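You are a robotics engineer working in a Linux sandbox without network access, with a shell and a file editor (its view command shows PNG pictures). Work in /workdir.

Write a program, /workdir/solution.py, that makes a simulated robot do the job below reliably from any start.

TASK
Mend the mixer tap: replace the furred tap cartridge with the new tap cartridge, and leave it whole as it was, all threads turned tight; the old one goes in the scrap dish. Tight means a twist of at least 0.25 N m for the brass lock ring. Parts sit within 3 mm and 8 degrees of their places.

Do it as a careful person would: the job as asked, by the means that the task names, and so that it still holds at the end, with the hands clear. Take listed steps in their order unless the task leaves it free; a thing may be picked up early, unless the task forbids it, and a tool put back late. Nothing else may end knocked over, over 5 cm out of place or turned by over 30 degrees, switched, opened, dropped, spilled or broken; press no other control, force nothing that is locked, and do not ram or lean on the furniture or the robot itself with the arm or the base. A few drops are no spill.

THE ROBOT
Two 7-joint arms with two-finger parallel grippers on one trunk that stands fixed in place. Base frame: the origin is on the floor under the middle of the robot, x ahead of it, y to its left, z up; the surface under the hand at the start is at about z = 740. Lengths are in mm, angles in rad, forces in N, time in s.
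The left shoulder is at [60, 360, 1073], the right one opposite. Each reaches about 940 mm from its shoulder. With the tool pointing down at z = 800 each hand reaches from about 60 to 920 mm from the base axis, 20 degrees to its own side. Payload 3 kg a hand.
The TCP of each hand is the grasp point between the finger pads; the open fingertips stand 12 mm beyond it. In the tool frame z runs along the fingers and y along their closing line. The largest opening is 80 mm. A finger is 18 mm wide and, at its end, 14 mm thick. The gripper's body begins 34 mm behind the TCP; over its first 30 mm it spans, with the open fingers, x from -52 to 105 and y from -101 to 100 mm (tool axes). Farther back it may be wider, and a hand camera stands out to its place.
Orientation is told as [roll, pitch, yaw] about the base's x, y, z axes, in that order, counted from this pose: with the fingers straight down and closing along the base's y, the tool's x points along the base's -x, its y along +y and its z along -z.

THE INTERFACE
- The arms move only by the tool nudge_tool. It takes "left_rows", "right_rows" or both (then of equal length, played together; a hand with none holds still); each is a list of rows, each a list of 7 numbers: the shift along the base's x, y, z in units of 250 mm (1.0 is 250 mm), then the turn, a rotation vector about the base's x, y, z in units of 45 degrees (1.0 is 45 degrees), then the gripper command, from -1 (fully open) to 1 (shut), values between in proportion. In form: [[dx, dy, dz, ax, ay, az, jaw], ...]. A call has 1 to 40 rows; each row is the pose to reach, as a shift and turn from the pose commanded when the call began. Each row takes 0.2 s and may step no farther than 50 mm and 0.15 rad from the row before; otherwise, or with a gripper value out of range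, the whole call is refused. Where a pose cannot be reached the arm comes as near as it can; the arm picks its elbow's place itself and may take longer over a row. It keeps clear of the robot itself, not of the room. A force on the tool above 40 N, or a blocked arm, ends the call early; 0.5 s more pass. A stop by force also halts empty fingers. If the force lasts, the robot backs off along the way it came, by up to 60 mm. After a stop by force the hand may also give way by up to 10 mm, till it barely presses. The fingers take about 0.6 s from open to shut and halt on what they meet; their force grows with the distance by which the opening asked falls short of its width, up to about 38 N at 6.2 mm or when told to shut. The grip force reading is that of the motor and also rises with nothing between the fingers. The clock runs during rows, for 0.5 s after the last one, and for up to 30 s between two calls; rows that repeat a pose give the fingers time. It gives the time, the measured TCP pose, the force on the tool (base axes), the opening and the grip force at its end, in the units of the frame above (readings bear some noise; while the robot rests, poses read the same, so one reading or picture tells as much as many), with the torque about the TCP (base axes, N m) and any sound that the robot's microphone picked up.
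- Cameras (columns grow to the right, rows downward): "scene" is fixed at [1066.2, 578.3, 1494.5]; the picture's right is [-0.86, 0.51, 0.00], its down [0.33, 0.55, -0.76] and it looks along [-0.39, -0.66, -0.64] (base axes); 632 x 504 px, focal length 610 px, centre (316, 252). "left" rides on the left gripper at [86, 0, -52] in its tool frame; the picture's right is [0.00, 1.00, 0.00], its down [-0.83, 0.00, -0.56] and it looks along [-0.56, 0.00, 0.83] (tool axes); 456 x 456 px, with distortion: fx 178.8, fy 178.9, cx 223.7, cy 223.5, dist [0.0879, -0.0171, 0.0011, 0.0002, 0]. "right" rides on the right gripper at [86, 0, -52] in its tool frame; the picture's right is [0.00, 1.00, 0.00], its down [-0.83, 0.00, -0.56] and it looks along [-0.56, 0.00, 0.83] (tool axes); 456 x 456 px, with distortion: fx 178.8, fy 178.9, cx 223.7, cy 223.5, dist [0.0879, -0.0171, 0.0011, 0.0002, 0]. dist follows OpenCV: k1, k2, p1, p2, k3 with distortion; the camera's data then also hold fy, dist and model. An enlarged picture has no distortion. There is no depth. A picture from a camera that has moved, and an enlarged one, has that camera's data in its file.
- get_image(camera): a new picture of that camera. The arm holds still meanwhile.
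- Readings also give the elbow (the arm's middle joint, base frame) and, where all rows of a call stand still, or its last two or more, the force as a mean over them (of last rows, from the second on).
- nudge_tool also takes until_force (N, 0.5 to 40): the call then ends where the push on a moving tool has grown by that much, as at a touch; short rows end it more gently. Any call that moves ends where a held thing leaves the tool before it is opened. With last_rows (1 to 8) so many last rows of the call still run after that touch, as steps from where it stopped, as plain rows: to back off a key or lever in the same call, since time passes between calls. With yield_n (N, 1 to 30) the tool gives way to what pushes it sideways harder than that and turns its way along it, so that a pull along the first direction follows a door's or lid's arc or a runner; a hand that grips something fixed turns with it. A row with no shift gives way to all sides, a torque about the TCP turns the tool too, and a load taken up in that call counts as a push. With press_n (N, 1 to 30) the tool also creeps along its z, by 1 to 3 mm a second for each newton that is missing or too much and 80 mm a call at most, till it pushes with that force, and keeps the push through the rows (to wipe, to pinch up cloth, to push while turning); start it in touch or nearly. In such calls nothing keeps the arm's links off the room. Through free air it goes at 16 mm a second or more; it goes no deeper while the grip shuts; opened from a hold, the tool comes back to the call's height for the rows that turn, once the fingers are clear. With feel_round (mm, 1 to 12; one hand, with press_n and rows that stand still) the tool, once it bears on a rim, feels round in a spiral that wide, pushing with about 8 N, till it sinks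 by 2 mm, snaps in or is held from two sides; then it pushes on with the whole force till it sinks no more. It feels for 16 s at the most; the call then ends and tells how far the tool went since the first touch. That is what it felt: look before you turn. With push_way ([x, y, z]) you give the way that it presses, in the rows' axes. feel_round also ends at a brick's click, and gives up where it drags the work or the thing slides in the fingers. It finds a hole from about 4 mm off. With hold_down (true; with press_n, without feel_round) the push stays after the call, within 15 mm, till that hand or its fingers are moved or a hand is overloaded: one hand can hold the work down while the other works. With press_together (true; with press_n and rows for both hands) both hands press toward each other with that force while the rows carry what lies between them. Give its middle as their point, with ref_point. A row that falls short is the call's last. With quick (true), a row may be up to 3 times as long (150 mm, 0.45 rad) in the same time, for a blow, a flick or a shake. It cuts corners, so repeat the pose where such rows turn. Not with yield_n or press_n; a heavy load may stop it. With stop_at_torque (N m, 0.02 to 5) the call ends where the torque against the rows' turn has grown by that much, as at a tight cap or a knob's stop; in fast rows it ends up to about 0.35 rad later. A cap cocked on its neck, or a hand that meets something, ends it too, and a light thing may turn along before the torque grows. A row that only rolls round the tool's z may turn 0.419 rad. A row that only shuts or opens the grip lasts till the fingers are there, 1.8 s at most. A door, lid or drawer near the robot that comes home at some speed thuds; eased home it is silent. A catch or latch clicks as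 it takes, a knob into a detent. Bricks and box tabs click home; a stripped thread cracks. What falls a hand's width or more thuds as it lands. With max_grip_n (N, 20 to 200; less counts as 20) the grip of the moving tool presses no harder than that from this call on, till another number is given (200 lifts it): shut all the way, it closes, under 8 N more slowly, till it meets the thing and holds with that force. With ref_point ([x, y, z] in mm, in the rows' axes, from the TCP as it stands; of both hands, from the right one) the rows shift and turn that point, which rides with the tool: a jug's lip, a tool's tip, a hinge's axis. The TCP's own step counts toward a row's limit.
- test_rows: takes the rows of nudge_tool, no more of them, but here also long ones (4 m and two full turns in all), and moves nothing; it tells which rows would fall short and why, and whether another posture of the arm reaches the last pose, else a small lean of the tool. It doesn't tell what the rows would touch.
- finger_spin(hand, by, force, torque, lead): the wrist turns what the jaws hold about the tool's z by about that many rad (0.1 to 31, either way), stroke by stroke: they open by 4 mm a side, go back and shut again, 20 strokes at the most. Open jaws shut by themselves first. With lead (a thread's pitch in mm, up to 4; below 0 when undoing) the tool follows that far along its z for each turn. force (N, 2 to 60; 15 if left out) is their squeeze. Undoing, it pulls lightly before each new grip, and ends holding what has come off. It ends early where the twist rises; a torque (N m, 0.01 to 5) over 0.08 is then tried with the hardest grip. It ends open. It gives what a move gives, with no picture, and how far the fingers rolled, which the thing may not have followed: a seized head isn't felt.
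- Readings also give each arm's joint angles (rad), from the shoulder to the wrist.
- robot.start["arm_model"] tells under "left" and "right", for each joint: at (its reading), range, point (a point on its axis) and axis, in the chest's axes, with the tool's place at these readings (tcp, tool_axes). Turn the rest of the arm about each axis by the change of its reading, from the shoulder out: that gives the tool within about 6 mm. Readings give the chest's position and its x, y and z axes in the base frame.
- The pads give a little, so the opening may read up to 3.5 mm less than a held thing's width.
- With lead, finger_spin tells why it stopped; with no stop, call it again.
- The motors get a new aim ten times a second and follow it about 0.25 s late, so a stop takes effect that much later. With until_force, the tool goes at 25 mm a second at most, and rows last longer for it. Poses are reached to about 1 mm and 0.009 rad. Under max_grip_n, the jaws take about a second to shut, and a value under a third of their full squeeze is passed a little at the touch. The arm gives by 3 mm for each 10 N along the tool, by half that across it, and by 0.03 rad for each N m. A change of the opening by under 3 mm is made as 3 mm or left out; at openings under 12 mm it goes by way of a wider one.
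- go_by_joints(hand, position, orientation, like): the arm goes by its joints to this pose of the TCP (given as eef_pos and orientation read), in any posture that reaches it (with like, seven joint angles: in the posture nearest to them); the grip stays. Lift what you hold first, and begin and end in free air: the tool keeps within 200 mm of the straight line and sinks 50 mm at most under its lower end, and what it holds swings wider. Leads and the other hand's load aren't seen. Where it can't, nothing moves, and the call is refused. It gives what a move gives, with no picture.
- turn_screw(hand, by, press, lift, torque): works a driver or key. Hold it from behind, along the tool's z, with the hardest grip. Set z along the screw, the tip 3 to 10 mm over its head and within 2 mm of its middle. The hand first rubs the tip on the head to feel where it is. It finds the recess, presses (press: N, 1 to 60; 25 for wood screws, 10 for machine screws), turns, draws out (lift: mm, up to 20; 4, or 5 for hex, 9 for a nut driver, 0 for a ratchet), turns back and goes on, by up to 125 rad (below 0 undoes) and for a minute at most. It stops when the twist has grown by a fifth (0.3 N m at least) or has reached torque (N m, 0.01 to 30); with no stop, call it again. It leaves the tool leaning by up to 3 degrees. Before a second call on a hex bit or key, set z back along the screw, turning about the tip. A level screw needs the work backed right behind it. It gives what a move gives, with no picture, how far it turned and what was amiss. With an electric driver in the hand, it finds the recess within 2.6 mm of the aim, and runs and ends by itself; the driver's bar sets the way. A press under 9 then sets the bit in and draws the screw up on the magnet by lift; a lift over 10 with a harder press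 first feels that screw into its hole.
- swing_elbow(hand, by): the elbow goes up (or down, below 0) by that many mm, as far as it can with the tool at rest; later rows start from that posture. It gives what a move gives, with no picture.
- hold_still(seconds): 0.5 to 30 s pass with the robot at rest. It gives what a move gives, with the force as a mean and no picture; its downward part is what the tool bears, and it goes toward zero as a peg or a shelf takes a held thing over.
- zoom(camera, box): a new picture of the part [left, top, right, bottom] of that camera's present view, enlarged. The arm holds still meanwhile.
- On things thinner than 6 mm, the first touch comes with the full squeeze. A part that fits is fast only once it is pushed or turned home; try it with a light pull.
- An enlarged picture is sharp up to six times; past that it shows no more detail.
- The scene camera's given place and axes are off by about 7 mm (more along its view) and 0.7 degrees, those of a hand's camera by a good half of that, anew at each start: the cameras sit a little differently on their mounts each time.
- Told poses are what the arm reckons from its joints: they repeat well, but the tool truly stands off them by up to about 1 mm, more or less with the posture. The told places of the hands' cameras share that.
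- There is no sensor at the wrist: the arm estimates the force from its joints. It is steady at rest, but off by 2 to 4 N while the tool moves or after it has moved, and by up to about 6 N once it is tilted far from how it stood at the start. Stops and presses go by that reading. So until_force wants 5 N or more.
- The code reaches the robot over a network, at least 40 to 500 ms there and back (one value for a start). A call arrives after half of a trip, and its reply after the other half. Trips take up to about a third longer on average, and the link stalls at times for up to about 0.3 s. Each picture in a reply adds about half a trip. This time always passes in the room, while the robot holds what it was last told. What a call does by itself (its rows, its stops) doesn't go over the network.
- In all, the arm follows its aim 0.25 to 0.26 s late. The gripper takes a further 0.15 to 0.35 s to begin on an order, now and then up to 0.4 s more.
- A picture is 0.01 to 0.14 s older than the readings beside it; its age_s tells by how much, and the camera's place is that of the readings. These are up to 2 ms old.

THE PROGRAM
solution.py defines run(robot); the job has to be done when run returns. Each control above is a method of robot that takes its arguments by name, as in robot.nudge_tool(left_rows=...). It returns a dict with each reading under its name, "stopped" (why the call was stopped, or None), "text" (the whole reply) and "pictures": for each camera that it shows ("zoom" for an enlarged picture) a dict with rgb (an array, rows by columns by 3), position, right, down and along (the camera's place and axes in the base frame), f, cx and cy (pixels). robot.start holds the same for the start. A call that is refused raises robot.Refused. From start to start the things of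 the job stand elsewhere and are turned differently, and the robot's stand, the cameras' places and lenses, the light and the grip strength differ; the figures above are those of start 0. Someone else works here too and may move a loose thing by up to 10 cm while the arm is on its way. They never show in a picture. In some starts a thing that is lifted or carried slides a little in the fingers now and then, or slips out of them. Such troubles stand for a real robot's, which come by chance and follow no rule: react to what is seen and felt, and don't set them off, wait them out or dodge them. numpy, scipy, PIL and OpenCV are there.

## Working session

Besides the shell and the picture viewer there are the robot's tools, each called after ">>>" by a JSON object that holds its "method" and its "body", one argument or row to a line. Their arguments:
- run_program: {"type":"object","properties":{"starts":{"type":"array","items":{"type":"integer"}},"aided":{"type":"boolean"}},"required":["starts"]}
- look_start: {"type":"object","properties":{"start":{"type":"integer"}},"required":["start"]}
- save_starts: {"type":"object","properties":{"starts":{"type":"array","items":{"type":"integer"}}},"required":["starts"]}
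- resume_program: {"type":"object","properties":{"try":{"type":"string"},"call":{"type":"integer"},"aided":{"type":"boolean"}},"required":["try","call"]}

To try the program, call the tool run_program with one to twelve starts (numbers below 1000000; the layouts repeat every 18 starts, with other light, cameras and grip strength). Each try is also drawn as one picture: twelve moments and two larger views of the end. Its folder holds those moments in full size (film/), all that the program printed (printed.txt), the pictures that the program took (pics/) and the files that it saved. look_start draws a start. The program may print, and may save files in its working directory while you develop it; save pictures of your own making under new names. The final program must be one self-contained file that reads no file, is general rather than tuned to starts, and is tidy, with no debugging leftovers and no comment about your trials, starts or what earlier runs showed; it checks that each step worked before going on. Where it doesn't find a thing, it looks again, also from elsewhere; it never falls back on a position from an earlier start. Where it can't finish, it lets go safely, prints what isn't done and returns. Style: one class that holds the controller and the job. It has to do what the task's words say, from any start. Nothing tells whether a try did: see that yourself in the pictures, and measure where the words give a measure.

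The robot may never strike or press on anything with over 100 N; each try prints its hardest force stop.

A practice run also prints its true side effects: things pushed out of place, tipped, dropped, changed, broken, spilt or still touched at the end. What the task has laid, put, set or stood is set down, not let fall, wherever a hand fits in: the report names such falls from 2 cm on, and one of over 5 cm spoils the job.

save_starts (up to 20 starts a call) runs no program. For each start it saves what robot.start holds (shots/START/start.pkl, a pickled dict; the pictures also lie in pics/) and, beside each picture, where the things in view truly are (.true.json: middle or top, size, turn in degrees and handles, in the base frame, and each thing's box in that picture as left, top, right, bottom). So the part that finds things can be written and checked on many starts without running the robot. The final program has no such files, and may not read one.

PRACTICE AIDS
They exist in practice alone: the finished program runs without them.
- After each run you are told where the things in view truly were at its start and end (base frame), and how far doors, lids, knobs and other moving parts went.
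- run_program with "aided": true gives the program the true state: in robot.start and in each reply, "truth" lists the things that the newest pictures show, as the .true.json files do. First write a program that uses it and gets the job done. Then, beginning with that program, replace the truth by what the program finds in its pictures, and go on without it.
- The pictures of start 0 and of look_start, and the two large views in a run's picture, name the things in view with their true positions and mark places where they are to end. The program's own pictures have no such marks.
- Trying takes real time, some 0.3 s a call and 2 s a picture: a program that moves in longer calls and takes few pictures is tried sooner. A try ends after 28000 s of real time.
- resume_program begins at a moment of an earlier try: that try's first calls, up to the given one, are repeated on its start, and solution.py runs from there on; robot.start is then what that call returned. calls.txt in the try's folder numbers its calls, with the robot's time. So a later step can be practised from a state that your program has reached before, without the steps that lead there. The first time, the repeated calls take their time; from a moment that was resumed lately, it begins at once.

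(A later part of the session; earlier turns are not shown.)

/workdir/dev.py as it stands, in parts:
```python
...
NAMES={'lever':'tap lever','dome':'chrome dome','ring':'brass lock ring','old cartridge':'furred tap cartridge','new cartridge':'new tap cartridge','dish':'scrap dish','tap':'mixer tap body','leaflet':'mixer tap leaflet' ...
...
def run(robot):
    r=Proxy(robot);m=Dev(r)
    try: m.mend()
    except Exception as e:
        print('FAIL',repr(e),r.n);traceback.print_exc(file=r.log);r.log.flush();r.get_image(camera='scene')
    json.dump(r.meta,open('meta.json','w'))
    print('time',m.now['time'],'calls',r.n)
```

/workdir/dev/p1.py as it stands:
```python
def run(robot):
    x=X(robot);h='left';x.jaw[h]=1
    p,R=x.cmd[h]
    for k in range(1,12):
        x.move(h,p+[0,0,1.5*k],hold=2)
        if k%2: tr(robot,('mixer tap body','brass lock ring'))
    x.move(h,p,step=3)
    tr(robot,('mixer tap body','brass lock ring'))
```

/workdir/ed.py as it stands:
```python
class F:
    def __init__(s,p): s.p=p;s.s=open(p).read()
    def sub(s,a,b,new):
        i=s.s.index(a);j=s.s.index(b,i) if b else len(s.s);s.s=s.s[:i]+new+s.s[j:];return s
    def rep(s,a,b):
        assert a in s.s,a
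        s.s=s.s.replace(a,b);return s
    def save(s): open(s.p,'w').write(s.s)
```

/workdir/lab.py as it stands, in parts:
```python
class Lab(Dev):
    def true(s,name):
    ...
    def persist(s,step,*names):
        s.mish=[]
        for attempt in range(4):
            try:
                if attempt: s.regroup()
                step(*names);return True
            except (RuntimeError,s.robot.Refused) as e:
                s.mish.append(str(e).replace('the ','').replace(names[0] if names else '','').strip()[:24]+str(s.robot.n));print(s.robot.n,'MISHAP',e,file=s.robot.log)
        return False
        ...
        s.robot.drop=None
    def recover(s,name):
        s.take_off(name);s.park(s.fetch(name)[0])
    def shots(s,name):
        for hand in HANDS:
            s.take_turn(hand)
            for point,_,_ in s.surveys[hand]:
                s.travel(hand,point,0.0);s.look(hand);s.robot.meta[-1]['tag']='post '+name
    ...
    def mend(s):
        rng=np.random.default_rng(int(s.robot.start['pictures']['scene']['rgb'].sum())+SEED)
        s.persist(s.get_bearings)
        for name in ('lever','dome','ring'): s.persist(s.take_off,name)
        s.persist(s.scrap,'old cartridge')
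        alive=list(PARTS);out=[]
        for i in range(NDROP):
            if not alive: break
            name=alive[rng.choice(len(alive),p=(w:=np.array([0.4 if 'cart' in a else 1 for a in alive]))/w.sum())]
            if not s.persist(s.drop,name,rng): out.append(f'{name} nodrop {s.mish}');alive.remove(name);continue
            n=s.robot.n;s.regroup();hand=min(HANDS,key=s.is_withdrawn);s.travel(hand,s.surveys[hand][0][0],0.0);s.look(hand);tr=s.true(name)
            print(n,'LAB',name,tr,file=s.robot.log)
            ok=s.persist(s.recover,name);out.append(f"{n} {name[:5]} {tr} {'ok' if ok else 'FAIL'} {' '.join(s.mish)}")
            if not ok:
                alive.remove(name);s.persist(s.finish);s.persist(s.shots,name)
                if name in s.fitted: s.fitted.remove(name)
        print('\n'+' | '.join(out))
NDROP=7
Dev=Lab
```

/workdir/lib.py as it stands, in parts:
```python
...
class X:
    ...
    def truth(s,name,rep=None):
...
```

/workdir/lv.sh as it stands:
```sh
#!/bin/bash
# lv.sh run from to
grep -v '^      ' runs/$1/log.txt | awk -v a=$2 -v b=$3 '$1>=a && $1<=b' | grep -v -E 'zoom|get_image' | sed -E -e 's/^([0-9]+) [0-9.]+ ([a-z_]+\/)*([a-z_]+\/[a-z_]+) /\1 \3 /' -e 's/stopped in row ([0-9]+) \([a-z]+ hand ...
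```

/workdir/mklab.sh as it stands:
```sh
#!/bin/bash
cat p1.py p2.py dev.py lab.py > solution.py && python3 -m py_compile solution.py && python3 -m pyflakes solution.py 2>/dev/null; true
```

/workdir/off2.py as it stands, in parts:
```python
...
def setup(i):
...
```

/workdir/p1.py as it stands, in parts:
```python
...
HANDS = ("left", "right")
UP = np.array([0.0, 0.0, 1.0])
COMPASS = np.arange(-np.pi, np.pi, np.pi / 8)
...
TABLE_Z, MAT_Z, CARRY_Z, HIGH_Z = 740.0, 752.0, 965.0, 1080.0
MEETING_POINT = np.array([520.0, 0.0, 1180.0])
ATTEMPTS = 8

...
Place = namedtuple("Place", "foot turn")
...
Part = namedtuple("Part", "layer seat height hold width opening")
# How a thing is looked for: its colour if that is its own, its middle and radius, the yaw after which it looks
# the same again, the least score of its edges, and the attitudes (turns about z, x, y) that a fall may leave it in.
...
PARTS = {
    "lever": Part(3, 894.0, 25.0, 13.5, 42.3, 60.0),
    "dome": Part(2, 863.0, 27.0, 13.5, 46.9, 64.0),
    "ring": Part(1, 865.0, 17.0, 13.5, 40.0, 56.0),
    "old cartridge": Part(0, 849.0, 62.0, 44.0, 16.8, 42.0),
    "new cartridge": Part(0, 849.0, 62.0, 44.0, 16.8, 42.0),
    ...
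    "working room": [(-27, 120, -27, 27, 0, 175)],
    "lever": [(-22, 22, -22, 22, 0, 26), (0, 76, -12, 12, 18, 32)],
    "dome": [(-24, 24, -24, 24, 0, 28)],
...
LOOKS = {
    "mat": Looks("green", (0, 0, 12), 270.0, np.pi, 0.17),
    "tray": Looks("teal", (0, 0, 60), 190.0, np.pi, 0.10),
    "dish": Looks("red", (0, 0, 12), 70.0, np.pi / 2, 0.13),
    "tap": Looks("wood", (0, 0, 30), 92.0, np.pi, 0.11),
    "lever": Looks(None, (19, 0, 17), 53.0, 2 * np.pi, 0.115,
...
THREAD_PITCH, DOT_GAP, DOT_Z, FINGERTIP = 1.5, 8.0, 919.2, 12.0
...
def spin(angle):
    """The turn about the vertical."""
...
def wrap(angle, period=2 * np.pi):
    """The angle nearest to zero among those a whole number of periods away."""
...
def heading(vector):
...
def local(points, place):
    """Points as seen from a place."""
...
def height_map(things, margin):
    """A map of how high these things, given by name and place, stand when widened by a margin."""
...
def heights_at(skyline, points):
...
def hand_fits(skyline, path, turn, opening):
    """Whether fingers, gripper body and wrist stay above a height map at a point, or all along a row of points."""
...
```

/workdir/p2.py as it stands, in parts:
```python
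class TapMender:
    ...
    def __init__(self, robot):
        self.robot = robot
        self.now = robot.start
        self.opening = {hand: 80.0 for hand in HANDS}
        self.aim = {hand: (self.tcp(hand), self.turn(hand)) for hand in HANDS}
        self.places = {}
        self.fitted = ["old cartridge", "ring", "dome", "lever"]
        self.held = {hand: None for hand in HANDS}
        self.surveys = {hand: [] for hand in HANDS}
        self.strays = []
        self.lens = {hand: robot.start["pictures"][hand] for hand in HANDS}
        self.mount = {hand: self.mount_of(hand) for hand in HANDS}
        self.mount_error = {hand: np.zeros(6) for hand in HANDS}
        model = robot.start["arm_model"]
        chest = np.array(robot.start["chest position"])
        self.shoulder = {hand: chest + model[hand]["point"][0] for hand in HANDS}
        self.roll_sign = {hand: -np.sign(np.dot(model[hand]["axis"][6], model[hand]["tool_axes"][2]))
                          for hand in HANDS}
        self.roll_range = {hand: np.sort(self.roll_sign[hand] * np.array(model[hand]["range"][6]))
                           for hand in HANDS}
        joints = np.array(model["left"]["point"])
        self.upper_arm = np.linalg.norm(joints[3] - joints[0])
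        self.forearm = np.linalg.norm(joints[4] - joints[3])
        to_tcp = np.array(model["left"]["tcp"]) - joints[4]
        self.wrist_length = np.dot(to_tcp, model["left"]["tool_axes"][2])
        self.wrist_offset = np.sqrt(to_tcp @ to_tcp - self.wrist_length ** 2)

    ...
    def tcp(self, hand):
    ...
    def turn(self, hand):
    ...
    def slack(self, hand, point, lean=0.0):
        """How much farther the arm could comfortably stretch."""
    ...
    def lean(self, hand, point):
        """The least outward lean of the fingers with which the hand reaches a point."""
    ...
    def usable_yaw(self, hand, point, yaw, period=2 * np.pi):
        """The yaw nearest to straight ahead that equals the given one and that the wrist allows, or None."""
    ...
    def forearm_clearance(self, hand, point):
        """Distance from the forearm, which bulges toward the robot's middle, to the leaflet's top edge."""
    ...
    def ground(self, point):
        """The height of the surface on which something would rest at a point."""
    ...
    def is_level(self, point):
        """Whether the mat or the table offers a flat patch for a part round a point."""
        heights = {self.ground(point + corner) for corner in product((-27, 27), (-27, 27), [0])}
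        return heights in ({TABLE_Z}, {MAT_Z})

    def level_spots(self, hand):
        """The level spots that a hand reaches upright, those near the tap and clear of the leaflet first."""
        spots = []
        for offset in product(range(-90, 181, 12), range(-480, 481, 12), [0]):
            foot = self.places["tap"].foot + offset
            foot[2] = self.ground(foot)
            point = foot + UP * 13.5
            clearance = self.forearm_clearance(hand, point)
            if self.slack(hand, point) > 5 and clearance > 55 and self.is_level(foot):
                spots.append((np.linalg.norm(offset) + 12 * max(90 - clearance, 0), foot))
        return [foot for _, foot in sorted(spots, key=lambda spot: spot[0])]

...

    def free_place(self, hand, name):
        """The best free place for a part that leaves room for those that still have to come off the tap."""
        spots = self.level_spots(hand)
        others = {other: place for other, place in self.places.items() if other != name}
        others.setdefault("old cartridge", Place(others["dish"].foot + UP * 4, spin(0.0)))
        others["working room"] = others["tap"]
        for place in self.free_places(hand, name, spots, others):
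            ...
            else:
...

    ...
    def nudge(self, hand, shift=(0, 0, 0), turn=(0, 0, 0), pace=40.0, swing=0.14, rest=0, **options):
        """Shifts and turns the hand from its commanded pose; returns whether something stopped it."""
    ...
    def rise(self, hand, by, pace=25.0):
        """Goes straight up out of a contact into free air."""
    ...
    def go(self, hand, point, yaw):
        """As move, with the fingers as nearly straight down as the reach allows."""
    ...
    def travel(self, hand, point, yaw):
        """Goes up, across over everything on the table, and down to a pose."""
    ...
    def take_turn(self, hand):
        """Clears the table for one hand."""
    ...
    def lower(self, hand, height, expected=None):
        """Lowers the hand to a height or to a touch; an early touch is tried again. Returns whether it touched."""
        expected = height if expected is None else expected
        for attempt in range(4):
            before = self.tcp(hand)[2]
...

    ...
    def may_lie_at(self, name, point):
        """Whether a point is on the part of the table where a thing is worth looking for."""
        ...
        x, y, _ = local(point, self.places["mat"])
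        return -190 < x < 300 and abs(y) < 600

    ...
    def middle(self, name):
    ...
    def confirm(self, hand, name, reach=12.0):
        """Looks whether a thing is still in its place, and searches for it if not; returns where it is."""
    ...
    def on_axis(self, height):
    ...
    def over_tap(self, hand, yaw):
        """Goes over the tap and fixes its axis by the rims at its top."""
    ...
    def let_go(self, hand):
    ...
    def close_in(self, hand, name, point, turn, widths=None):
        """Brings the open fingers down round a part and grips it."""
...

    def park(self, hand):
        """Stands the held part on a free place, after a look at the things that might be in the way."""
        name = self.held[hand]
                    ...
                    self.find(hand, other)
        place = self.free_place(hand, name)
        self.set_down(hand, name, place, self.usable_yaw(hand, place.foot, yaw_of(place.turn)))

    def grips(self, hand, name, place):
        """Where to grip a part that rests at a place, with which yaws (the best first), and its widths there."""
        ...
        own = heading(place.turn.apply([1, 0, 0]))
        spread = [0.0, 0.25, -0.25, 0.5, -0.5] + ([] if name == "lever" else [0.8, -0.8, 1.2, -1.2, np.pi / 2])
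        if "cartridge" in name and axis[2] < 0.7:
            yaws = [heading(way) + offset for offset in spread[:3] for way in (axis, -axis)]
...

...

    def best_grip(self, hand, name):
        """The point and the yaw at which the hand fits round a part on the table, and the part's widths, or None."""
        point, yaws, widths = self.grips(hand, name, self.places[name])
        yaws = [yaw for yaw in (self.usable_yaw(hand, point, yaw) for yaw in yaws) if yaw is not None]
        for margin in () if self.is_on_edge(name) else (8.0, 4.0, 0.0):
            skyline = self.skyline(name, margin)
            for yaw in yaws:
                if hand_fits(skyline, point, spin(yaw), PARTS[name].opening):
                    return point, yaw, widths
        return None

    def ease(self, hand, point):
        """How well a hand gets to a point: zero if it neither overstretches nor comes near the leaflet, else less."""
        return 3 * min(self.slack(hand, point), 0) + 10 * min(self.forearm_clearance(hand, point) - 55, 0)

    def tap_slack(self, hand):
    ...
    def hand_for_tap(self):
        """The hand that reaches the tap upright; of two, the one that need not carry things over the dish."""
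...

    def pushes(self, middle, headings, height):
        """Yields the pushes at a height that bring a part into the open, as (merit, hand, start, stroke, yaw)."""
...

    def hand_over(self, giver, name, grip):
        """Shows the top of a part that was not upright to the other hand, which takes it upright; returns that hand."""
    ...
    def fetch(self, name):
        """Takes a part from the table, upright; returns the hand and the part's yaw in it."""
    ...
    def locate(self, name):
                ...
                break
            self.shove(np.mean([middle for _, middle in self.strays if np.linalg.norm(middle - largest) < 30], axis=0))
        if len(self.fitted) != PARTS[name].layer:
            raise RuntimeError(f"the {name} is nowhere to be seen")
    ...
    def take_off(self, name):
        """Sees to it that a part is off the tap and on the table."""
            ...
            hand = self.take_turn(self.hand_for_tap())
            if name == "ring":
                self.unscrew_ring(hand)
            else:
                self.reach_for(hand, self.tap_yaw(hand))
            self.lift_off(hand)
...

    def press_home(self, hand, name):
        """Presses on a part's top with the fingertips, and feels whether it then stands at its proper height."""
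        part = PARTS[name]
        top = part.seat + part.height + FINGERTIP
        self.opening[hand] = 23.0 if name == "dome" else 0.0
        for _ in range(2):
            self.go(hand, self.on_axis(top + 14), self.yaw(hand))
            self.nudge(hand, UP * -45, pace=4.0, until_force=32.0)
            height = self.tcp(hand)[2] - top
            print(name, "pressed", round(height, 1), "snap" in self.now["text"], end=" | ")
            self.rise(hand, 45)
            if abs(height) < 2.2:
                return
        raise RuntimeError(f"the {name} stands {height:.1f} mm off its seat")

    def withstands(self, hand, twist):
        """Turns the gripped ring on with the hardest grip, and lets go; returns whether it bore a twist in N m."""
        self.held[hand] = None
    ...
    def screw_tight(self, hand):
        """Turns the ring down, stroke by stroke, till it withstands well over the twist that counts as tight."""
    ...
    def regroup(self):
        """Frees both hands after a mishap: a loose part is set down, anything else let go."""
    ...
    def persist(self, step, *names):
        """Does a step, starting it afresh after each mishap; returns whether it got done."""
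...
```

```bash
cd /workdir && cp p1.py p1_v4.py && cp p2.py p2_v4.py && python3 - <<'EOF'
from ed import F
a=F('p1.py')
a.rep('''    "lever": [(-22''','''    "lost part": [(-90, 90, -90, 90, 0, 40)],
    "lever": [(-22''')
a.rep('ATTEMPTS = 8','ATTEMPTS = 12')
a.rep('''# How a thing is looked for:''','''# Where the TCP goes to grip a part, with which yaw and opening, and what the shut fingers may read there.
Grip = namedtuple("Grip", "point yaw opening widths")
# How a thing is looked for:''')
a.save()
b=F('p2.py')
b.rep('''        self.strays = []
        self.lens''','''        self.strays = []
        self.shoves = {name: 0 for name in PARTS}
        self.lens''')
b.rep('''        """Whether the mat or the table offers a flat patch for a part round a point."""
        heights = {self.ground(point + corner) for corner in product((-27, 27), (-27, 27), [0])}
        return heights in ({TABLE_Z}, {MAT_Z})
''','''        """Whether there is a flat patch for a part round a point."""
        return len({self.ground(point + corner) for corner in product((-27, 27), (-27, 27), [0])}) == 1
''')
b.rep("if self.slack(hand, point) > 5 and clearance > 55 and self.is_level(foot):","if self.slack(hand, point) > 5 and clearance > 55 and foot[2] <= MAT_Z and self.is_level(foot):")
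b.rep('''    def free_place(self, hand, name):
        """The best free place for a part that leaves room for those that still have to come off the tap."""
        spots = self.level_spots(hand)
''','''    def free_place(self, hand, name, shun=None):
        """The best free place for a part that leaves room for those that still have to come off the tap."""
        spots = [foot for foot in self.level_spots(hand) if shun is None or np.linalg.norm(foot - shun) > 170.0]
''')
b.rep('''    def park(self, hand):
        """Stands the held part on a free place, after a look at the things that might be in the way."""''','''    def park(self, hand, shun=None):
        """Stands the held part on a free place, away from a point to shun, after a look at what may be in the way."""''')
b.rep("place = self.free_place(hand, name)","place = self.free_place(hand, name, shun)")
b.rep("        return -190 < x < 300 and abs(y) < 600","        return (-190 if abs(y) < 280 else -300) < x < 400 and abs(y) < 610")
b.rep('''        spread = [0.0, 0.25, -0.25, 0.5, -0.5] + ([] if name == "lever" else [0.8, -0.8, 1.2, -1.2, np.pi / 2])
''','''        spread = [0.0, 0.3, -0.3, 0.6, -0.6] + ([] if name == "lever" else [0.8, -0.8, 1.2, -1.2, np.pi / 2])
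''')
b.sub('    def best_grip(','    def ease(','''    def best_grip(self, hand, name):
        """The roomiest grip with which the hand fits round a part on the table, or None."""
        if self.is_on_edge(name):
            return None
        point, yaws, widths = self.grips(hand, name, self.places[name])
        yaws = [yaw for yaw in (self.usable_yaw(hand, point, yaw) for yaw in yaws) if yaw is not None]
        wide, narrow = PARTS[name].opening, max(widths) + 9.0
        for margin, opening in ((8.0, wide), (4.0, wide), (4.0, narrow), (0.0, narrow)):
            skyline = self.skyline(name, margin)
            for yaw in yaws:
                if hand_fits(skyline, point, spin(yaw), opening):
                    return Grip(point, yaw, opening, widths)
        return None

''')
b.sub('    def pushes(','    def hand_over(','''    def pushes(self, middle, headings, back, height):
        """Yields the pushes that bring a part into the open, as (merit, hand, start, stroke, yaw).

        The fingertips start so far back from the part's middle, at a height over the surface that it rests on."""
        near, wide, floor = height_map(self.places, 2.0), height_map(self.places, 36.0), self.ground(middle)
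        for angle, length, aside in product(headings, (15, 25, 45, 75, 110, 145), (0, 6, -6, 12, -12)):
            start, front, goal = middle + spin(angle).apply([[x, aside, 0] for x in (-back, 15, length)])
            start[2] = max(floor + height, self.ground(start) + 4) + FINGERTIP
            stroke = spin(angle).apply([length + max(back - 30, 0), 0, 0])
            if (start[2] > floor + height + FINGERTIP + 12 or not self.is_level(goal)
                    or heights_at(wide, goal) > self.ground(goal) + 1 or not self.may_lie_at("ring", goal + stroke)
                    or heights_at(near, np.linspace(front, goal, 12)).max() > floor + 1):
                continue
            yaws = [yaw for yaw in COMPASS if hand_fits(near, np.linspace(start, start + stroke, 12), spin(yaw), 0.0)]
            for hand in HANDS:
                merit = min(self.ease(hand, start), self.ease(hand, goal)) - abs(length - 50) - 8 * abs(aside)
                for yaw in (self.usable_yaw(hand, middle, yaw) for yaw in yaws):
                    if yaw is not None:
                        yield merit - 100 * abs(wrap(yaw - angle, np.pi / 2)) - 10 * abs(yaw), hand, start, stroke, yaw

    def shove(self, name, middle, axis=None):
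        """Moves a part that cannot be gripped, in another way each time, clearing a cartridge away if it has to.

        One that stands like a wheel on an axis is toppled; others are pushed from the side or drawn by their top."""
        def best(*kinds):
            found = (max(self.pushes(middle, *kind), key=lambda push: push[0], default=None) for kind in kinds)
            return list(filter(None, found))

        def options():
            topples = best(*(([heading(way)], 40.0, 33.0) for way in ([] if axis is None else [-axis, axis])))
            return topples or best((COMPASS, 48.0, 4.0), (COMPASS, 0.0, 13.0), (COMPASS, 48.0, 26.0))

        self.shoves[name] += 1
        for other in ("old cartridge", "new cartridge"):
            if other in self.places and np.linalg.norm(self.middle(other) - middle) < 125.0:
                if self.shoves[name] > 1 or not options():
                    self.park(self.fetch(other)[0], shun=middle)
                    return
        pushes = options()
        if not pushes:
            raise RuntimeError(f"the {name} lies where no hand can get at it")
        _, hand, start, stroke, yaw = pushes[(self.shoves[name] - 1) % len(pushes)]
        self.opening[self.take_turn(hand)] = 0.0
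        self.travel(hand, start + UP * 50, yaw)
        self.lower(hand, start[2], expected=np.inf)
        self.nudge(hand, stroke, pace=4.0, until_force=14.0)
        self.rise(hand, 80)
        self.let_go(hand)

    def approach(self, hand, name):
        """Goes over a part on the table till a look from there bears out its place; returns the grip for it."""
        for looks in range(5):
            grip = self.best_grip(hand, name)
            if grip is None:
                raise RuntimeError(f"the {name} cannot be gripped as it lies")
            self.opening[hand] = grip.opening
            is_close = looks > 0 and np.linalg.norm(grip.point + UP * 58 - self.tcp(hand)) < 8.0
            self.travel(hand, grip.point + UP * 58, grip.yaw)
            if is_close:
                return grip
            self.confirm(hand, name)
        raise RuntimeError(f"the {name} cannot be made out as it lies")

    def pick_up(self, hand, name):
        """Lifts a part off the table and returns its place in the frame of the hand; if that fails, shoves it."""
        try:
            point, yaw, _, widths = self.approach(hand, name)
            self.close_in(hand, name, point, self.lean(hand, point + UP * 22) * spin(yaw), widths)
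        except RuntimeError:
            if name in self.places:
                is_on_edge, place = self.is_on_edge(name), self.places.pop(name)
                axis = place.turn.apply(UP)
                self.regroup()
                self.shove(name, place.foot + axis * LOOKS[name].middle[2], axis if is_on_edge else None)
            raise
        place, frame = self.places.pop(name), Place(self.tcp(hand), self.turn(hand))
        self.shoves[name] = 0
        self.rise(hand, 40, pace=15.0)
        return Place(local(place.foot, frame), frame.turn.inv() * place.turn)

''')
b.rep('''            self.shove(np.mean([middle for _, middle in self.strays if np.linalg.norm(middle - largest) < 30], axis=0))
''','''            seen = [middle for _, middle in self.strays if np.linalg.norm(middle - largest) < 30.0]
            self.shove(name, np.mean(seen, axis=0))
''')
b.sub('    def press_home(','    def withstands(','''    def press_home(self, hand, name):
        """Presses on a part's top with the fingertips till it snaps in, and feels whether its height is right."""
        part = PARTS[name]
        top = part.seat + part.height + FINGERTIP
        self.opening[hand] = 23.0 if name == "dome" else 0.0
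        for _ in range(2):
            self.go(hand, self.on_axis(top + 14), self.yaw(hand))
            self.nudge(hand, UP * -45, pace=4.0, until_force=32.0)
            height, has_snapped = self.tcp(hand)[2] - top, "snap" in self.now["text"]
            print(name, "pressed", round(height, 1), "snap" in self.now["text"], end=" | ")
            self.rise(hand, 45)
            if has_snapped:
                break
        if abs(height) > 4.5:
            raise RuntimeError(f"the {name} stands {height:.1f} mm off its seat")

''')
b.rep('''        if name == "ring":
            hand = self.take_turn(self.hand_for_tap())
            self.screw_tight(hand)
''','''        if name != "new cartridge" and hand != self.hand_for_tap():
            hand = self.take_turn(self.hand_for_tap())
            self.over_tap(hand, 0.0)
        if name == "ring":
            self.screw_tight(hand)
''')
b.save()
a=F('p1.py');a.rep('''    "lost part": [(-90, 90, -90, 90, 0, 40)],\n''','');a.save()
EOF
cat > off5.py <<'EOF'
from off2 import *
for i in (2,0):
    m,d=setup(i);del m.places['new cartridge']
    for o in [(-25,93),(11,97),(-54,-237),(2,-95),(-70,-95),(-82,0),(85,40),(-9,-52),(40,50),(-48,247),(-53,145),(-7,177)]:
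        t=time.time();p=np.r_[d+o,766.];row=[]
        for k in ((48.,4.),(0.,13.),(48.,26.)):
            b=max(m.pushes(p,COMPASS,*k),key=lambda x:x[0],default=None)
            row.append(f"{b[0]:.0f} {b[1][0]} {b[3][:2].round().astype(int)} {b[4]:.1f}" if b else '-')
        print(i,o,' | '.join(row),round(time.time()-t,1))
EOF
python3 off5.py
```

```text
2 (-25, 93) - | -111 l [145   0] -1.6 | - 0.3
2 (11, 97) -76 l [128   0] -1.6 | -76 l [110   0] -1.6 | -76 l [128   0] -1.6 0.5
2 (-54, -237) -5 r [  0 -63] 0.0 | -17 r [ 17 -42] -1.2 | -5 r [  0 -63] 0.0 0.7
2 (2, -95) -76 r [128   0] 1.6 | -17 l [-17 -42] 1.2 | -76 r [128   0] 1.6 0.9
2 (-70, -95) -301 r [ 24 -58] 3.1 | -13 l [ 32 -32] 0.8 | -124 r [ 24 -58] 3.1 0.8
2 (-82, 0) - | - | - 0.3
2 (85, 40) - | - | - 0.6
2 (-9, -52) - | - | - 0.7
2 (40, 50) - | - | - 0.5
2 (-48, 247) -125 l [-86  36] -1.6 | -5 l [ 0 45] 0.0 | -65 l [-58  24] 1.2 0.9
2 (-53, 145) - | -33 l [18 18] -0.8 | -85 l [16 40] 1.2 0.3
2 (-7, 177) - | -29 l [-23 -10] 0.4 | -29 l [-40 -16] 0.4 0.3
0 (-25, 93) - | -633 l [110   0] -1.6 | - 0.3
0 (11, 97) -637 l [128   0] -1.6 | -615 l [69 29] -1.6 | -593 l [86 36] -1.2 0.5
0 (-54, -237) -5 r [  0 -63] 0.0 | -17 r [ 17 -42] -1.2 | -5 r [  0 -63] 0.0 0.7
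0 (2, -95) -326 r [ 30 -13] 1.6 | -92 r [-17 -42] 1.2 | -326 r [ 30 -13] 1.6 0.9
0 (-70, -95) -520 r [ 24 -58] 3.1 | -155 r [ 17 -42] 3.5 | -302 r [ 24 -58] 3.1 0.8
0 (-82, 0) - | - | - 0.3
0 (85, 40) - | - | - 0.6
0 (-9, -52) - | - | - 0.7
0 (40, 50) - | - | - 0.5
0 (-48, 247) - | -9 l [17 42] -0.4 | -127 l [-40  16] -0.4 0.9
0 (-53, 145) - | -33 l [18 18] -0.8 | -108 l [16 40] -3.5 0.3
0 (-7, 177) - | -29 l [-23 -10] 0.4 | -29 l [-40 -16] 0.4 0.3
```

```bash
cd /workdir && python3 - <<'EOF'
from ed import F
b=F('p2.py')
b.rep('''        self.lower(hand, start[2], expected=np.inf)
        self.nudge(hand, stroke, pace=4.0, until_force=14.0)
''','''        if self.lower(hand, start[2]):
            self.nudge(hand, stroke, pace=4.0, press_n=8.0)
        else:
            self.nudge(hand, stroke, pace=4.0, until_force=14.0)
''')
b.rep("(COMPASS, 0.0, 13.0)","(COMPASS, -8.0, 13.0)")
b.save()
l=F('lab.py')
l.rep("for attempt in range(4):","for attempt in range(7):")
l.rep("s.mish.append(str(e).replace('the ','').replace(names[0] if names else '','').strip()[:24]+str(s.robot.n))","s.mish.append(str(e).replace('the ','').replace(names[0] if names else '','').replace('cannot be ','no').strip()[:12]+str(s.robot.n))")
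l.rep("except (RuntimeError,s.robot.Refused) as e:","except Exception as e:\n                if type(e)!=RuntimeError: traceback.print_exc(file=s.robot.log);s.mish.append('EXC')")
l.rep('''    def recover(s,name):
        s.take_off(name);s.park(s.fetch(name)[0])
''','''    def recover(s,name):
        s.take_off(name);s.park(s.fetch(name)[0])
    def shove(s,name,middle,axis=None):
        s.mish.append('S' if axis is None else 'T');print(s.robot.n,'SHOVE',name,np.int32(middle-s.on_axis(0)),s.true(name),file=s.robot.log)
        return super().shove(name,middle,axis)
''')
l.rep('''                alive.remove(name);s.persist(s.finish);s.persist(s.shots,name)
                if name in s.fitted: s.fitted.remove(name)
''','''                alive.remove(name);s.persist(s.finish);s.persist(s.shots,name)
                if name in s.fitted: s.fitted.remove(name)
                t=s.robot.truth.get(NAMES[name])
                if t['centre'][2]>700: break
            elif 'old cartridge' in alive: s.persist(s.scrap,'old cartridge')
''')
l.rep("NDROP=7","NDROP=6")
l.rep("0.4 if 'cart' in a else 1","0.5 if 'cart' in a else 1.3 if a=='lever' else 1")
l.save()
EOF
sed -i 's/(0.,13.)/(-8.,13.)/; s/for i in (2,0)/for i in (2,)/' off5.py; python3 off5.py; grep -n "len(self.fitted) != PARTS" p2.py; ./mklab.sh
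```

```text
2 (-25, 93) - | -111 l [145   0] -1.6 | - 0.3
2 (11, 97) -76 l [128   0] -1.6 | -76 l [110   0] -1.6 | -76 l [128   0] -1.6 0.5
2 (-54, -237) -5 r [  0 -63] 0.0 | -17 r [ 17 -42] -1.2 | -5 r [  0 -63] 0.0 0.7
2 (2, -95) -76 r [128   0] 1.6 | -17 l [-17 -42] 1.2 | -76 r [128   0] 1.6 0.9
2 (-70, -95) -301 r [ 24 -58] 3.1 | -13 l [ 32 -32] 0.8 | -124 r [ 24 -58] 3.1 0.8
2 (-82, 0) - | - | - 0.3
2 (85, 40) - | - | - 0.6
2 (-9, -52) - | - | - 0.7
2 (40, 50) - | - | - 0.5
2 (-48, 247) -125 l [-86  36] -1.6 | -5 l [ 0 45] 0.0 | -65 l [-58  24] 1.2 0.9
2 (-53, 145) - | -33 l [18 18] -0.8 | -85 l [16 40] 1.2 0.3
2 (-7, 177) - | -29 l [-23 -10] 0.4 | -29 l [-40 -16] 0.4 0.3
799:        if len(self.fitted) != PARTS[name].layer:
```

>>> {"method": "run_program", "body": {
  "starts": [342,359,349,344,346,354],
  "aided": true
}}

```text
start 342: the program ran to its end; ended at 741 s after 419 calls; force stops 0; side effects: mixer leaflet on the floor; mixer old was dropped, not set down; picture: runs/032_start342/film.png
truly, at the start (base frame, mm): new tap cartridge middle [690.0, -108.0, 783.0], turned 7.0 degrees; chrome dome middle [774.0, 40.0, 877.0], turned 90.0 degrees; tap lever middle [801.0, 40.0, 910.0], turned 90.0 degrees; mixer scrap top [739.0, 205.0, 756.0], turned 90.0 degrees; mixer tap leaflet middle [548.0, 66.0, 873.0], turned 87.0 degrees
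truly, at the end (base frame, mm): new tap cartridge middle [690.0, -108.0, 783.0], turned 7.0 degrees; brass lock ring middle [769.0, 508.0, 748.0], turned 139.0 degrees; chrome dome middle [685.0, 473.0, 753.0], turned 90.0 degrees; tap lever middle [783.0, 448.0, 756.0], turned 90.0 degrees; furred tap cartridge middle [880.0, -3.0, 765.0], turned -95.0 degrees; mixer scrap top [739.0, 205.0, 756.0], turned 90.0 degrees; teal t-shirt middle [693.0, -428.0, 776.0], its own corners (two of the hem, then the upper outer ends) [[689.0, -349.0, 745.0], [697.0, -421.0, 745.0], [595.0, -477.0, 745.0], [770.0, -373.0, 745.0]], the middle of its top edge [670.0, -512.0, 749.0], 21% lying open; mixer tap body middle [801.0, 40.0, 813.0], turned 90.0 degrees; ironing tray middle [684.0, -425.0, 755.0], turned 180.0 degrees; tap mending board middle [809.0, 40.0, 746.0], turned 90.0 degrees
!! 248 scrap/set_down/travel/go/move the right forearm leant on something, up to 4 N | !! 249 scrap/set_down/lower the right forearm leant on something, up to 30 N | !! 250 scrap/set_down/lower the right forearm leant on something, up to 50 N | !! 251 scrap/set_down/lower heard: thud | 
176 old c [75, 257, 753]t90 ok  | 338 old c [105, -44, 765]t90 FAIL S lies where n350 S lies where n362 S lies where n369 S lies where n377 S lies where n389 S lies where n396 S lies where n403
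time 739.7 calls 419

start 359: the program ran to its end; ended at 632 s after 395 calls; force stops 0; side effects: mixer lever is still touched; picture: runs/032_start359/film.png
truly, at the start (base frame, mm): new tap cartridge middle [787.0, -139.0, 783.0], turned 71.0 degrees; chrome dome middle [774.0, 40.0, 877.0], turned 90.0 degrees; tap lever middle [801.0, 40.0, 910.0], turned 90.0 degrees; mixer scrap top [739.0, 205.0, 756.0], turned 90.0 degrees; mixer tap leaflet middle [539.0, 25.0, 873.0], turned 92.0 degrees; scrap dish middle [739.0, 205.0, 763.0], turned 90.0 degrees
truly, at the end (base frame, mm): new tap cartridge middle [787.0, -139.0, 783.0], turned 71.0 degrees; brass lock ring middle [732.0, -260.0, 748.0], turned 57.0 degrees; chrome dome middle [696.0, 398.0, 753.0], turned 89.0 degrees; tap lever middle [737.0, -209.0, 1083.0], turned 72.0 degrees; furred tap cartridge middle [739.0, 203.0, 787.0], turned 90.0 degrees; mixer scrap top [739.0, 205.0, 756.0], turned 90.0 degrees; teal t-shirt middle [693.0, -428.0, 776.0], its own corners (two of the hem, then the upper outer ends) [[689.0, -349.0, 745.0], [697.0, -421.0, 745.0], [595.0, -477.0, 745.0], [770.0, -373.0, 745.0]], the middle of its top edge [670.0, -512.0, 749.0], 21% lying open; mixer tap leaflet middle [539.0, 25.0, 873.0], turned 92.0 degrees; mixer tap body middle [801.0, 40.0, 813.0], turned 90.0 degrees; ironing tray middle [684.0, -425.0, 755.0], turned 180.0 degrees; tap mending board middle [809.0, 40.0, 746.0], turned 90.0 degrees

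161 ring [150, 166, 760]t180 ok  | 236 lever [36, 273, 757]t90 FAIL T nogripped as254 T nogripped as269 T nogripped as284 T nogripped as299 there is no 334 there is no 339 there is no 344
time 632.0 calls 395

start 349: the program ran to its end; ended at 548 s after 363 calls; force stops 0; side effects: none; picture: runs/032_start349/film.png
truly, at the start (base frame, mm): new tap cartridge middle [648.0, -97.0, 783.0], turned -43.0 degrees; chrome dome middle [724.0, 90.0, 877.0], turned 90.0 degrees; tap lever middle [751.0, 90.0, 910.0], turned 90.0 degrees; mixer scrap top [689.0, 255.0, 756.0], turned 90.0 degrees; teal t-shirt middle [643.0, -378.0, 776.0], its own corners (two of the hem, then the upper outer ends) [[639.0, -299.0, 745.0], [647.0, -371.0, 745.0], [545.0, -427.0, 745.0], [720.0, -323.0, 745.0]], the middle of its top edge [620.0, -462.0, 749.0], 21% lying open; mixer tap leaflet middle [491.0, 83.0, 873.0], turned 87.0 degrees; ironing tray middle [634.0, -375.0, 755.0], turned 180.0 degrees; scrap dish middle [689.0, 255.0, 763.0], turned 90.0 degrees; mixer tap body middle [752.0, 90.0, 813.0], turned 90.0 degrees
truly, at the end (base frame, mm): new tap cartridge middle [648.0, -97.0, 783.0], turned -43.0 degrees; brass lock ring middle [717.0, -186.0, 748.0], turned -116.0 degrees; chrome dome middle [751.0, 45.0, 800.0], turned 127.0 degrees; tap lever middle [815.0, 285.0, 768.0], turned -164.0 degrees; furred tap cartridge middle [689.0, 254.0, 787.0], turned 90.0 degrees; mixer scrap top [689.0, 255.0, 756.0], turned 90.0 degrees; teal t-shirt middle [643.0, -378.0, 776.0], its own corners (two of the hem, then the upper outer ends) [[639.0, -299.0, 745.0], [647.0, -371.0, 745.0], [545.0, -427.0, 745.0], [720.0, -323.0, 745.0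]], the middle of its top edge [620.0, -462.0, 749.0], 21% lying open; mixer tap body middle [750.0, 90.0, 813.0], turned 90.0 degrees; mixer tap leaflet middle [485.0, 85.0, 873.0], turned 88.0 degrees; ironing tray middle [634.0, -375.0, 755.0], turned 180.0 degrees; tap mending board middle [759.0, 90.0, 746.0], turned 90.0 degrees
!! 205 recover/fetch/pick_up/rise stopped in row 3 (right hand): the held thing left the tool; the comma | !! 246 drop/travel/go/move stopped in row 5 (left hand): the held thing left the tool; the comman | !! 260 drop/fetch/pick_up/close_in/lower the left forearm leant on something, up to 10 N | 
157 ring [52, 159, 760]t180 ok slipped out 205 | 293 dome [28, -45, 800]t0 FAIL S lies where n305 S lies where n312 S lies where n319 S lies where n326 S lies where n333 S lies where n340 S lies where n347
time 547.7 calls 363

start 344: the program ran to its end; ended at 635 s after 444 calls; force stops 0; side effects: mixer ring was dropped, not set down; picture: runs/032_start344/film.png
truly, at the start (base frame, mm): new tap cartridge middle [629.0, -156.0, 783.0], turned -60.0 degrees; chrome dome middle [624.0, 40.0, 877.0], turned 90.0 degrees; tap lever middle [651.0, 40.0, 910.0], turned 90.0 degrees; mixer scrap top [589.0, 205.0, 756.0], turned 90.0 degrees; scrap dish middle [589.0, 205.0, 763.0], turned 90.0 degrees; teal t-shirt middle [543.0, -428.0, 776.0], its own corners (two of the hem, then the upper outer ends) [[539.0, -349.0, 745.0], [547.0, -421.0, 745.0], [445.0, -477.0, 745.0], [620.0, -373.0, 745.0]], the middle of its top edge [520.0, -512.0, 749.0], 21% lying open; mixer tap body middle [652.0, 40.0, 813.0], turned 90.0 degrees; ironing tray middle [534.0, -425.0, 755.0], turned 180.0 degrees; mixer tap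 leaflet middle [390.0, 24.0, 873.0], turned 88.0 degrees; tap mending board middle [659.0, 40.0, 746.0], turned 90.0 degrees
truly, at the end (base frame, mm): new tap cartridge middle [629.0, -156.0, 783.0], turned -60.0 degrees; brass lock ring middle [674.0, 88.0, 795.0], turned -125.0 degrees; chrome dome middle [762.0, -152.0, 765.0], turned 90.0 degrees; tap lever middle [715.0, -54.0, 768.0], turned 180.0 degrees; furred tap cartridge middle [588.0, 204.0, 787.0], turned 90.0 degrees; mixer scrap top [589.0, 205.0, 756.0], turned 90.0 degrees; mixer tap leaflet middle [390.0, 24.0, 873.0], turned 88.0 degrees; teal t-shirt middle [543.0, -428.0, 776.0], its own corners (two of the hem, then the upper outer ends) [[539.0, -349.0, 745.0], [547.0, -421.0, 745.0], [445.0, -477.0, 745.0], [620.0, -373.0, 745.0]], the middle of its top edge [520.0, -512.0, 749.0], 21% lying open; mixer tap body middle [651.0, 40.0, 813.0], turned 90.0 degrees; ironing tray middle [534.0, -425.0, 755.0], turned 180.0 degrees; tap mending board middle [659.0, 40.0, 746.0], turned 90.0 degrees

167 ring [-21, -109, 760]t0 ok  | 215 ring [-74, -146, 760]t180 ok  | 289 ring [50, 48, 795]t0 FAIL S lies where n313 S lies where n333 S lies where n352 S lies where n370 S lies where n388 S lies where n408 S lies where n428
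time 634.4 calls 444

start 346: the program ran to its end; ended at 1262 s after 665 calls; force stops 0; side effects: mixer ring was dropped, not set down; mixer lever was dropped, not set down; picture: runs/032_start346/film.png
truly, at the start (base frame, mm): new tap cartridge middle [675.0, -164.0, 783.0], turned 1.0 degrees; chrome dome middle [724.0, 40.0, 877.0], turned 90.0 degrees; tap lever middle [751.0, 40.0, 910.0], turned 90.0 degrees; mixer scrap top [689.0, 205.0, 756.0], turned 90.0 degrees; mixer tap leaflet middle [494.0, 40.0, 873.0], turned 90.0 degrees; mixer tap body middle [752.0, 40.0, 813.0], turned 90.0 degrees; scrap dish middle [689.0, 205.0, 763.0], turned 90.0 degrees; teal t-shirt middle [643.0, -428.0, 776.0], its own corners (two of the hem, then the upper outer ends) [[639.0, -349.0, 745.0], [647.0, -421.0, 745.0], [545.0, -477.0, 745.0], [720.0, -373.0, 745.0]], the middle of its top edge [620.0, -512.0, 749.0], 21% lying open; ironing tray middle [634.0, -425.0, 755.0], turned 180.0 degrees; tap mending board middle [759.0, 40.0, 746.0], turned 90.0 degrees
truly, at the end (base frame, mm): new tap cartridge middle [836.0, -343.0, 771.0], turned 171.0 degrees; brass lock ring middle [814.0, 231.0, 760.0], turned -110.0 degrees; chrome dome middle [735.0, -256.0, 753.0], turned 6.0 degrees; tap lever middle [739.0, -211.0, 757.0], turned -101.0 degrees; furred tap cartridge middle [687.0, 204.0, 787.0], turned 96.0 degrees; mixer scrap top [689.0, 205.0, 756.0], turned 90.0 degrees; teal t-shirt middle [643.0, -428.0, 776.0], its own corners (two of the hem, then the upper outer ends) [[639.0, -349.0, 745.0], [647.0, -421.0, 745.0], [545.0, -477.0, 745.0], [720.0, -373.0, 745.0]], the middle of its top edge [620.0, -512.0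, 749.0], 21% lying open; mixer tap body middle [751.0, 40.0, 813.0], turned 90.0 degrees; mixer tap leaflet middle [494.0, 40.0, 873.0], turned 90.0 degrees; ironing tray middle [634.0, -425.0, 755.0], turned 180.0 degrees; tap mending board middle [759.0, 40.0, 746.0], turned 90.0 degrees
!! 63 take_off/park/set_down/travel/go/move heard: thud | !! 63 take_off/park/set_down/travel/go/move stopped in row 4 (right hand): the held thing left the tool; the comma | !! 212 drop/fetch/pick_up/rise stopped in row 3 (right hand): the held thing left the tool; the comma | 
166 ring [47, -175, 760]t0 ok  | 262 lever [4, 89, 764]t176 ok  | 338 ring [22, -123, 773]t90 ok T nogripped as356 T nogripped as381 T nogripped as396 T nogripped as412 | 489 lever [16, -251, 757]t156 FAIL T nogripped as512 T nogripped as543 T nogripped as563 T nogripped as583 T nogripped as603 T nogripped as623 T nogripped as647
time 1261.1 calls 665

start 354: the program ran to its end; ended at 361 s after 288 calls; force stops 0; side effects: mixer ring on the floor; picture: runs/032_start354/film.png
truly, at the start (base frame, mm): new tap cartridge middle [683.0, -282.0, 783.0], turned -44.0 degrees; chrome dome middle [774.0, -60.0, 877.0], turned 90.0 degrees; tap lever middle [801.0, -60.0, 910.0], turned 90.0 degrees; mixer scrap top [739.0, 105.0, 756.0], turned 90.0 degrees; mixer tap leaflet middle [554.0, -25.0, 873.0], turned 90.0 degrees; scrap dish middle [739.0, 105.0, 763.0], turned 90.0 degrees
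truly, at the end (base frame, mm): new tap cartridge middle [683.0, -282.0, 783.0], turned -44.0 degrees; chrome dome middle [805.0, -564.0, 757.0], turned -50.0 degrees; tap lever middle [807.0, -230.0, 768.0], turned 87.0 degrees; furred tap cartridge middle [731.0, 106.0, 787.0], turned 97.0 degrees; mixer scrap top [739.0, 105.0, 756.0], turned 90.0 degrees; teal t-shirt middle [693.0, -528.0, 776.0], its own corners (two of the hem, then the upper outer ends) [[689.0, -449.0, 745.0], [697.0, -521.0, 745.0], [595.0, -577.0, 745.0], [770.0, -473.0, 745.0]], the middle of its top edge [670.0, -612.0, 749.0], 21% lying open; mixer tap body middle [801.0, -60.0, 813.0], turned 90.0 degrees; ironing tray middle [684.0, -525.0, 755.0], turned 180.0 degrees; mixer tap leaflet middle [554.0, -25.0, 873.0], turned 90.0 degrees; tap mending board middle [809.0, -60.0, 746.0], turned 90.0 degrees
!! 172 drop/fetch/pick_up/approach/travel/go/move heard: thud, thud, thud, thud | 
184 dome [30, -504, 757]t180 FAIL S lies where n200 S lies where n211 S lies where n224 S lies where n237 S lies where n248 S lies where n260 S lies where n272
time 360.3 calls 288
```

```bash
cd /workdir && for r in 032_start346 032_start359; do grep -E "SHOVE|pick_up/shove |shove/lower|NOTE recognise (ring|lever)" runs/$r/log.txt | awk '$1>236 && $1<590' | sed -E 's/^([0-9]+) [0-9.]+ [a-z_\/]*\/([a-z_]+\/[a-z_]+) /\1 \2 /; s/ Tz.*el [0-9.]+//; s/\{.*\} //' | cut -c1-135 | awk '$1<300 && "'$r'"=="032_start359" || "'$r'"=="032_start346" && ($1>338 && $1<420 || $1>489 && $1<545)'; echo; done
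```

```text
347 NOTE recognise ring 0.22 [744.  -76.1 772.3] yaw -87.5 up 0.0 err [-1.   6.9] 0.0
349 SHOVE ring [  21 -125  772] [22, -123, 773]t90
353 shove/lower r 17 [-0.0, -0.0, -50.0] 0.0 -> [784.3, -54.9, 767.7] [0.0, 0.0, 1.967] F [-0.5, 1.0, 0.0] 
362 NOTE recognise ring 0.24 [ 658.9 -119.6  772.3] yaw -61.1 up 0.0 err [-5.1  5.4] 0.0
364 SHOVE ring [ -59 -167  772] [-58, -165, 773]t90
387 NOTE recognise ring 0.24 [ 659.1 -119.4  772.3] yaw -61.2 up 0.0 err [-4.9  5.6] 0.0
389 SHOVE ring [ -59 -167  772] [-58, -165, 773]t90
393 shove/lower r 17 [-0.0, -0.0, -50.0] 0.0 -> [682.8, -161.7, 796.8] [0.004, -0.004, 0.391] F [0.4, -0.9, 0.5] 
402 NOTE recognise ring 0.23 [ 660.5 -117.8  772.3] yaw -67.8 up 0.0 err [-4.5  6.2] 0.0
404 SHOVE ring [ -58 -166  772] [-57, -164, 773]t90
409 shove/lower r 17 [-0.0, -0.0, -50.0] 0.0 -> [648.8, -88.6, 796.6] [0.004, 0.002, -2.747] F [-0.7, -0.3, -0.3] 
419 NOTE recognise ring 0.19 [ 674.3 -151.5  769. ] yaw 1.6 up -1.0 err [-1.7 -1.5] 0.0
498 NOTE recognise lever 0.09 [ 708.9 -199.3  761.1] yaw 2.1 up 0.0 err [-56.1  16.8] -166.9
499 NOTE recognise lever 0.07 [723.7 125.4 777.1] yaw 170.9 up 0.0 err [-41.3 341.5] 1.9
500 NOTE recognise lever 0.08 [ 730.8 -255.2  766.2] yaw 129.0 up -1.0 err [-34.2 -39.1] -40.0
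503 NOTE recognise lever 0.12 [ 777.8 -167.2  761.1] yaw -172.7 up 0.0 err [12.8 48.8] 18.3
505 SHOVE lever [  54 -224  761] [16, -251, 757]t156
509 shove/lower r 17 [-0.0, -0.0, -50.0] 0.0 -> [774.1, -224.9, 798.0] [0.004, 0.0, 0.002] F [0.2, -0.5, -1.4] 
518 NOTE recognise lever 0.10 [ 711.8 -211.9  766.2] yaw -174.7 up -1.0 err [-53.2   4.1] 16.3
519 NOTE recognise lever 0.07 [724.  125.3 777.1] yaw 170.8 up 0.0 err [-41.  341.4] 1.8
520 NOTE recognise lever 0.08 [ 730.7 -255.   766.2] yaw 119.0 up -1.0 err [-34.3 -38.9] -50.0
523 NOTE recognise lever 0.13 [ 777.7 -167.4  761.1] yaw -172.6 up -0.0 err [12.7 48.6] 18.4
525 SHOVE lever [  53 -224  761] [16, -251, 757]t156

245 NOTE recognise lever 0.17 [787.  289.3 761.1] yaw 32.3 up 0.0 err [-33.   -0.1] -79.7
247 SHOVE lever [  6 264 761] [36, 273, 757]t90
251 shove/lower l 17 [-0.0, -0.0, -50.0] 0.0 -> [795.3, 268.3, 784.4] [-0.003, 0.002, -2.351] F [-0.3, 0.5, 0.7] 
260 NOTE recognise lever 0.19 [770.8 330.7 761.1] yaw 3.3 up 0.0 err [-28.5  12.9] -78.7
262 SHOVE lever [  0 307 761] [29, 303, 757]t90
266 shove/lower l 17 [-0.0, -0.0, -50.0] 0.0 -> [767.6, 308.7, 784.3] [-0.002, 0.002, -1.569] F [-0.7, -1.3, 0.8] 
275 NOTE recognise lever 0.18 [775.9 370.3 761.1] yaw -8.4 up 0.0 err [-26.5  18.3] -79.4
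277 SHOVE lever [  7 346 761] [37, 336, 757]t90
281 shove/lower l 17 [-0.0, -0.0, -50.0] 0.0 -> [794.4, 425.1, 784.9] [0.002, 0.002, -0.391] F [0.6, 0.2, 0.9] 
290 NOTE recognise lever 0.25 [773.7 330.  761.1] yaw 16.9 up 0.0 err [-32.    7.4] -79.1
292 SHOVE lever [ -2 306 761] [29, 308, 757]t90
296 shove/lower l 17 [-0.0, -0.0, -50.0] 0.0 -> [776.2, 308.0, 784.5] [0.002, 0.005, -1.566] F [-0.6, -0.5, 1.4] 
```

```bash
cd /workdir && python3 - <<'EOF'
from off2 import *
for i,h in ((0,'right'),(0,'left'),(12,'left'),(12,'right'),(7,'right'),(4,'right'),(2,'right')):
    m,d=setup(i);print(i,h,[(z,round(m.forearm_clearance(h,np.r_[d+[-35,165],z])),round(m.slack(h,np.r_[d+[-35,165],z]))) for z in (835.,800.,770.)])
m,d=setup(7);print(m.forearm_clearance('left',np.r_[d+[91,195],766.]))
EOF
./lv.sh 032_start342 247 250 200; ./lv.sh 032_start349 259 260 200
```

```text
0 right [(835.0, 49, -86), (800.0, 21, -89), (770.0, 4, -92)]
0 left [(835.0, 105, 100), (800.0, 82, 97), (770.0, 62, 93)]
12 left [(835.0, 95, 71), (800.0, 70, 69), (770.0, 49, 65)]
12 right [(835.0, 50, -26), (800.0, 23, -29), (770.0, 3, -32)]
7 right [(835.0, 51, -83), (800.0, 23, -85), (770.0, 3, -88)]
4 right [(835.0, 51, -49), (800.0, 24, -51), (770.0, 8, -54)]
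2 right [(835.0, 89, 23), (800.0, 63, 20), (770.0, 41, 17)]
93.99605257373226
247 NOTE recognise dish 0.34 [739.6 205.  752. ] yaw 0.1 up 1.0 err [0.6 0. ] 0.1
248 go/move r 4 [0.4,-1.4,-130.0] -0.0  -> [739.7,205.5,835.8] [0.374,-0.42,-0.081] F [1.0,-1.0,1.8] Tz 0.12 w 16.4 g 38.9 el 1085.1 ['the right forearm leant on something,up to 4 N']
249 set_down/lower r 14 [-0.0,-0.0,-41.0] 0.0 {'until_force': 6.0} -> [741.1,207.0,801.1] [0.381,-0.424,-0.082] F [1.7,-1.8,2.3] Tz 0.04 w 16.4 g 39.2 el 1037.8 ['the right forearm leant on something,
250 set_down/lower r 10 [-0.0,-0.0,-28.0] 0.0 {'until_force': 6.0} -> [741.4,208.3,801.5] [0.384,-0.429,-0.084] F [0.2,-0.6,1.7] Tz -0.1 w 16.4 g 39.4 el 1037.8 ['the right forearm leant on something,
259 close_in/move l 1 [0.0,0.0,-36.0] 0.0  -> [595.2,374.9,791.0] [-0.002,-0.004,0.288] F [-1.0,1.1,-0.9] Tz -0.14 w 64.0 g 0.0 el 1316.1 
260 close_in/lower l 8 [-0.0,-0.0,-22.0] 0.0 {'until_force': 6.0} -> [595.1,374.5,769.0] [-0.002,-0.002,0.288] F [-0.6,1.2,-1.5] Tz 0.0 w 64.0 g 0.1 el 1304.0 ['the left forearm leant on something,up 
```

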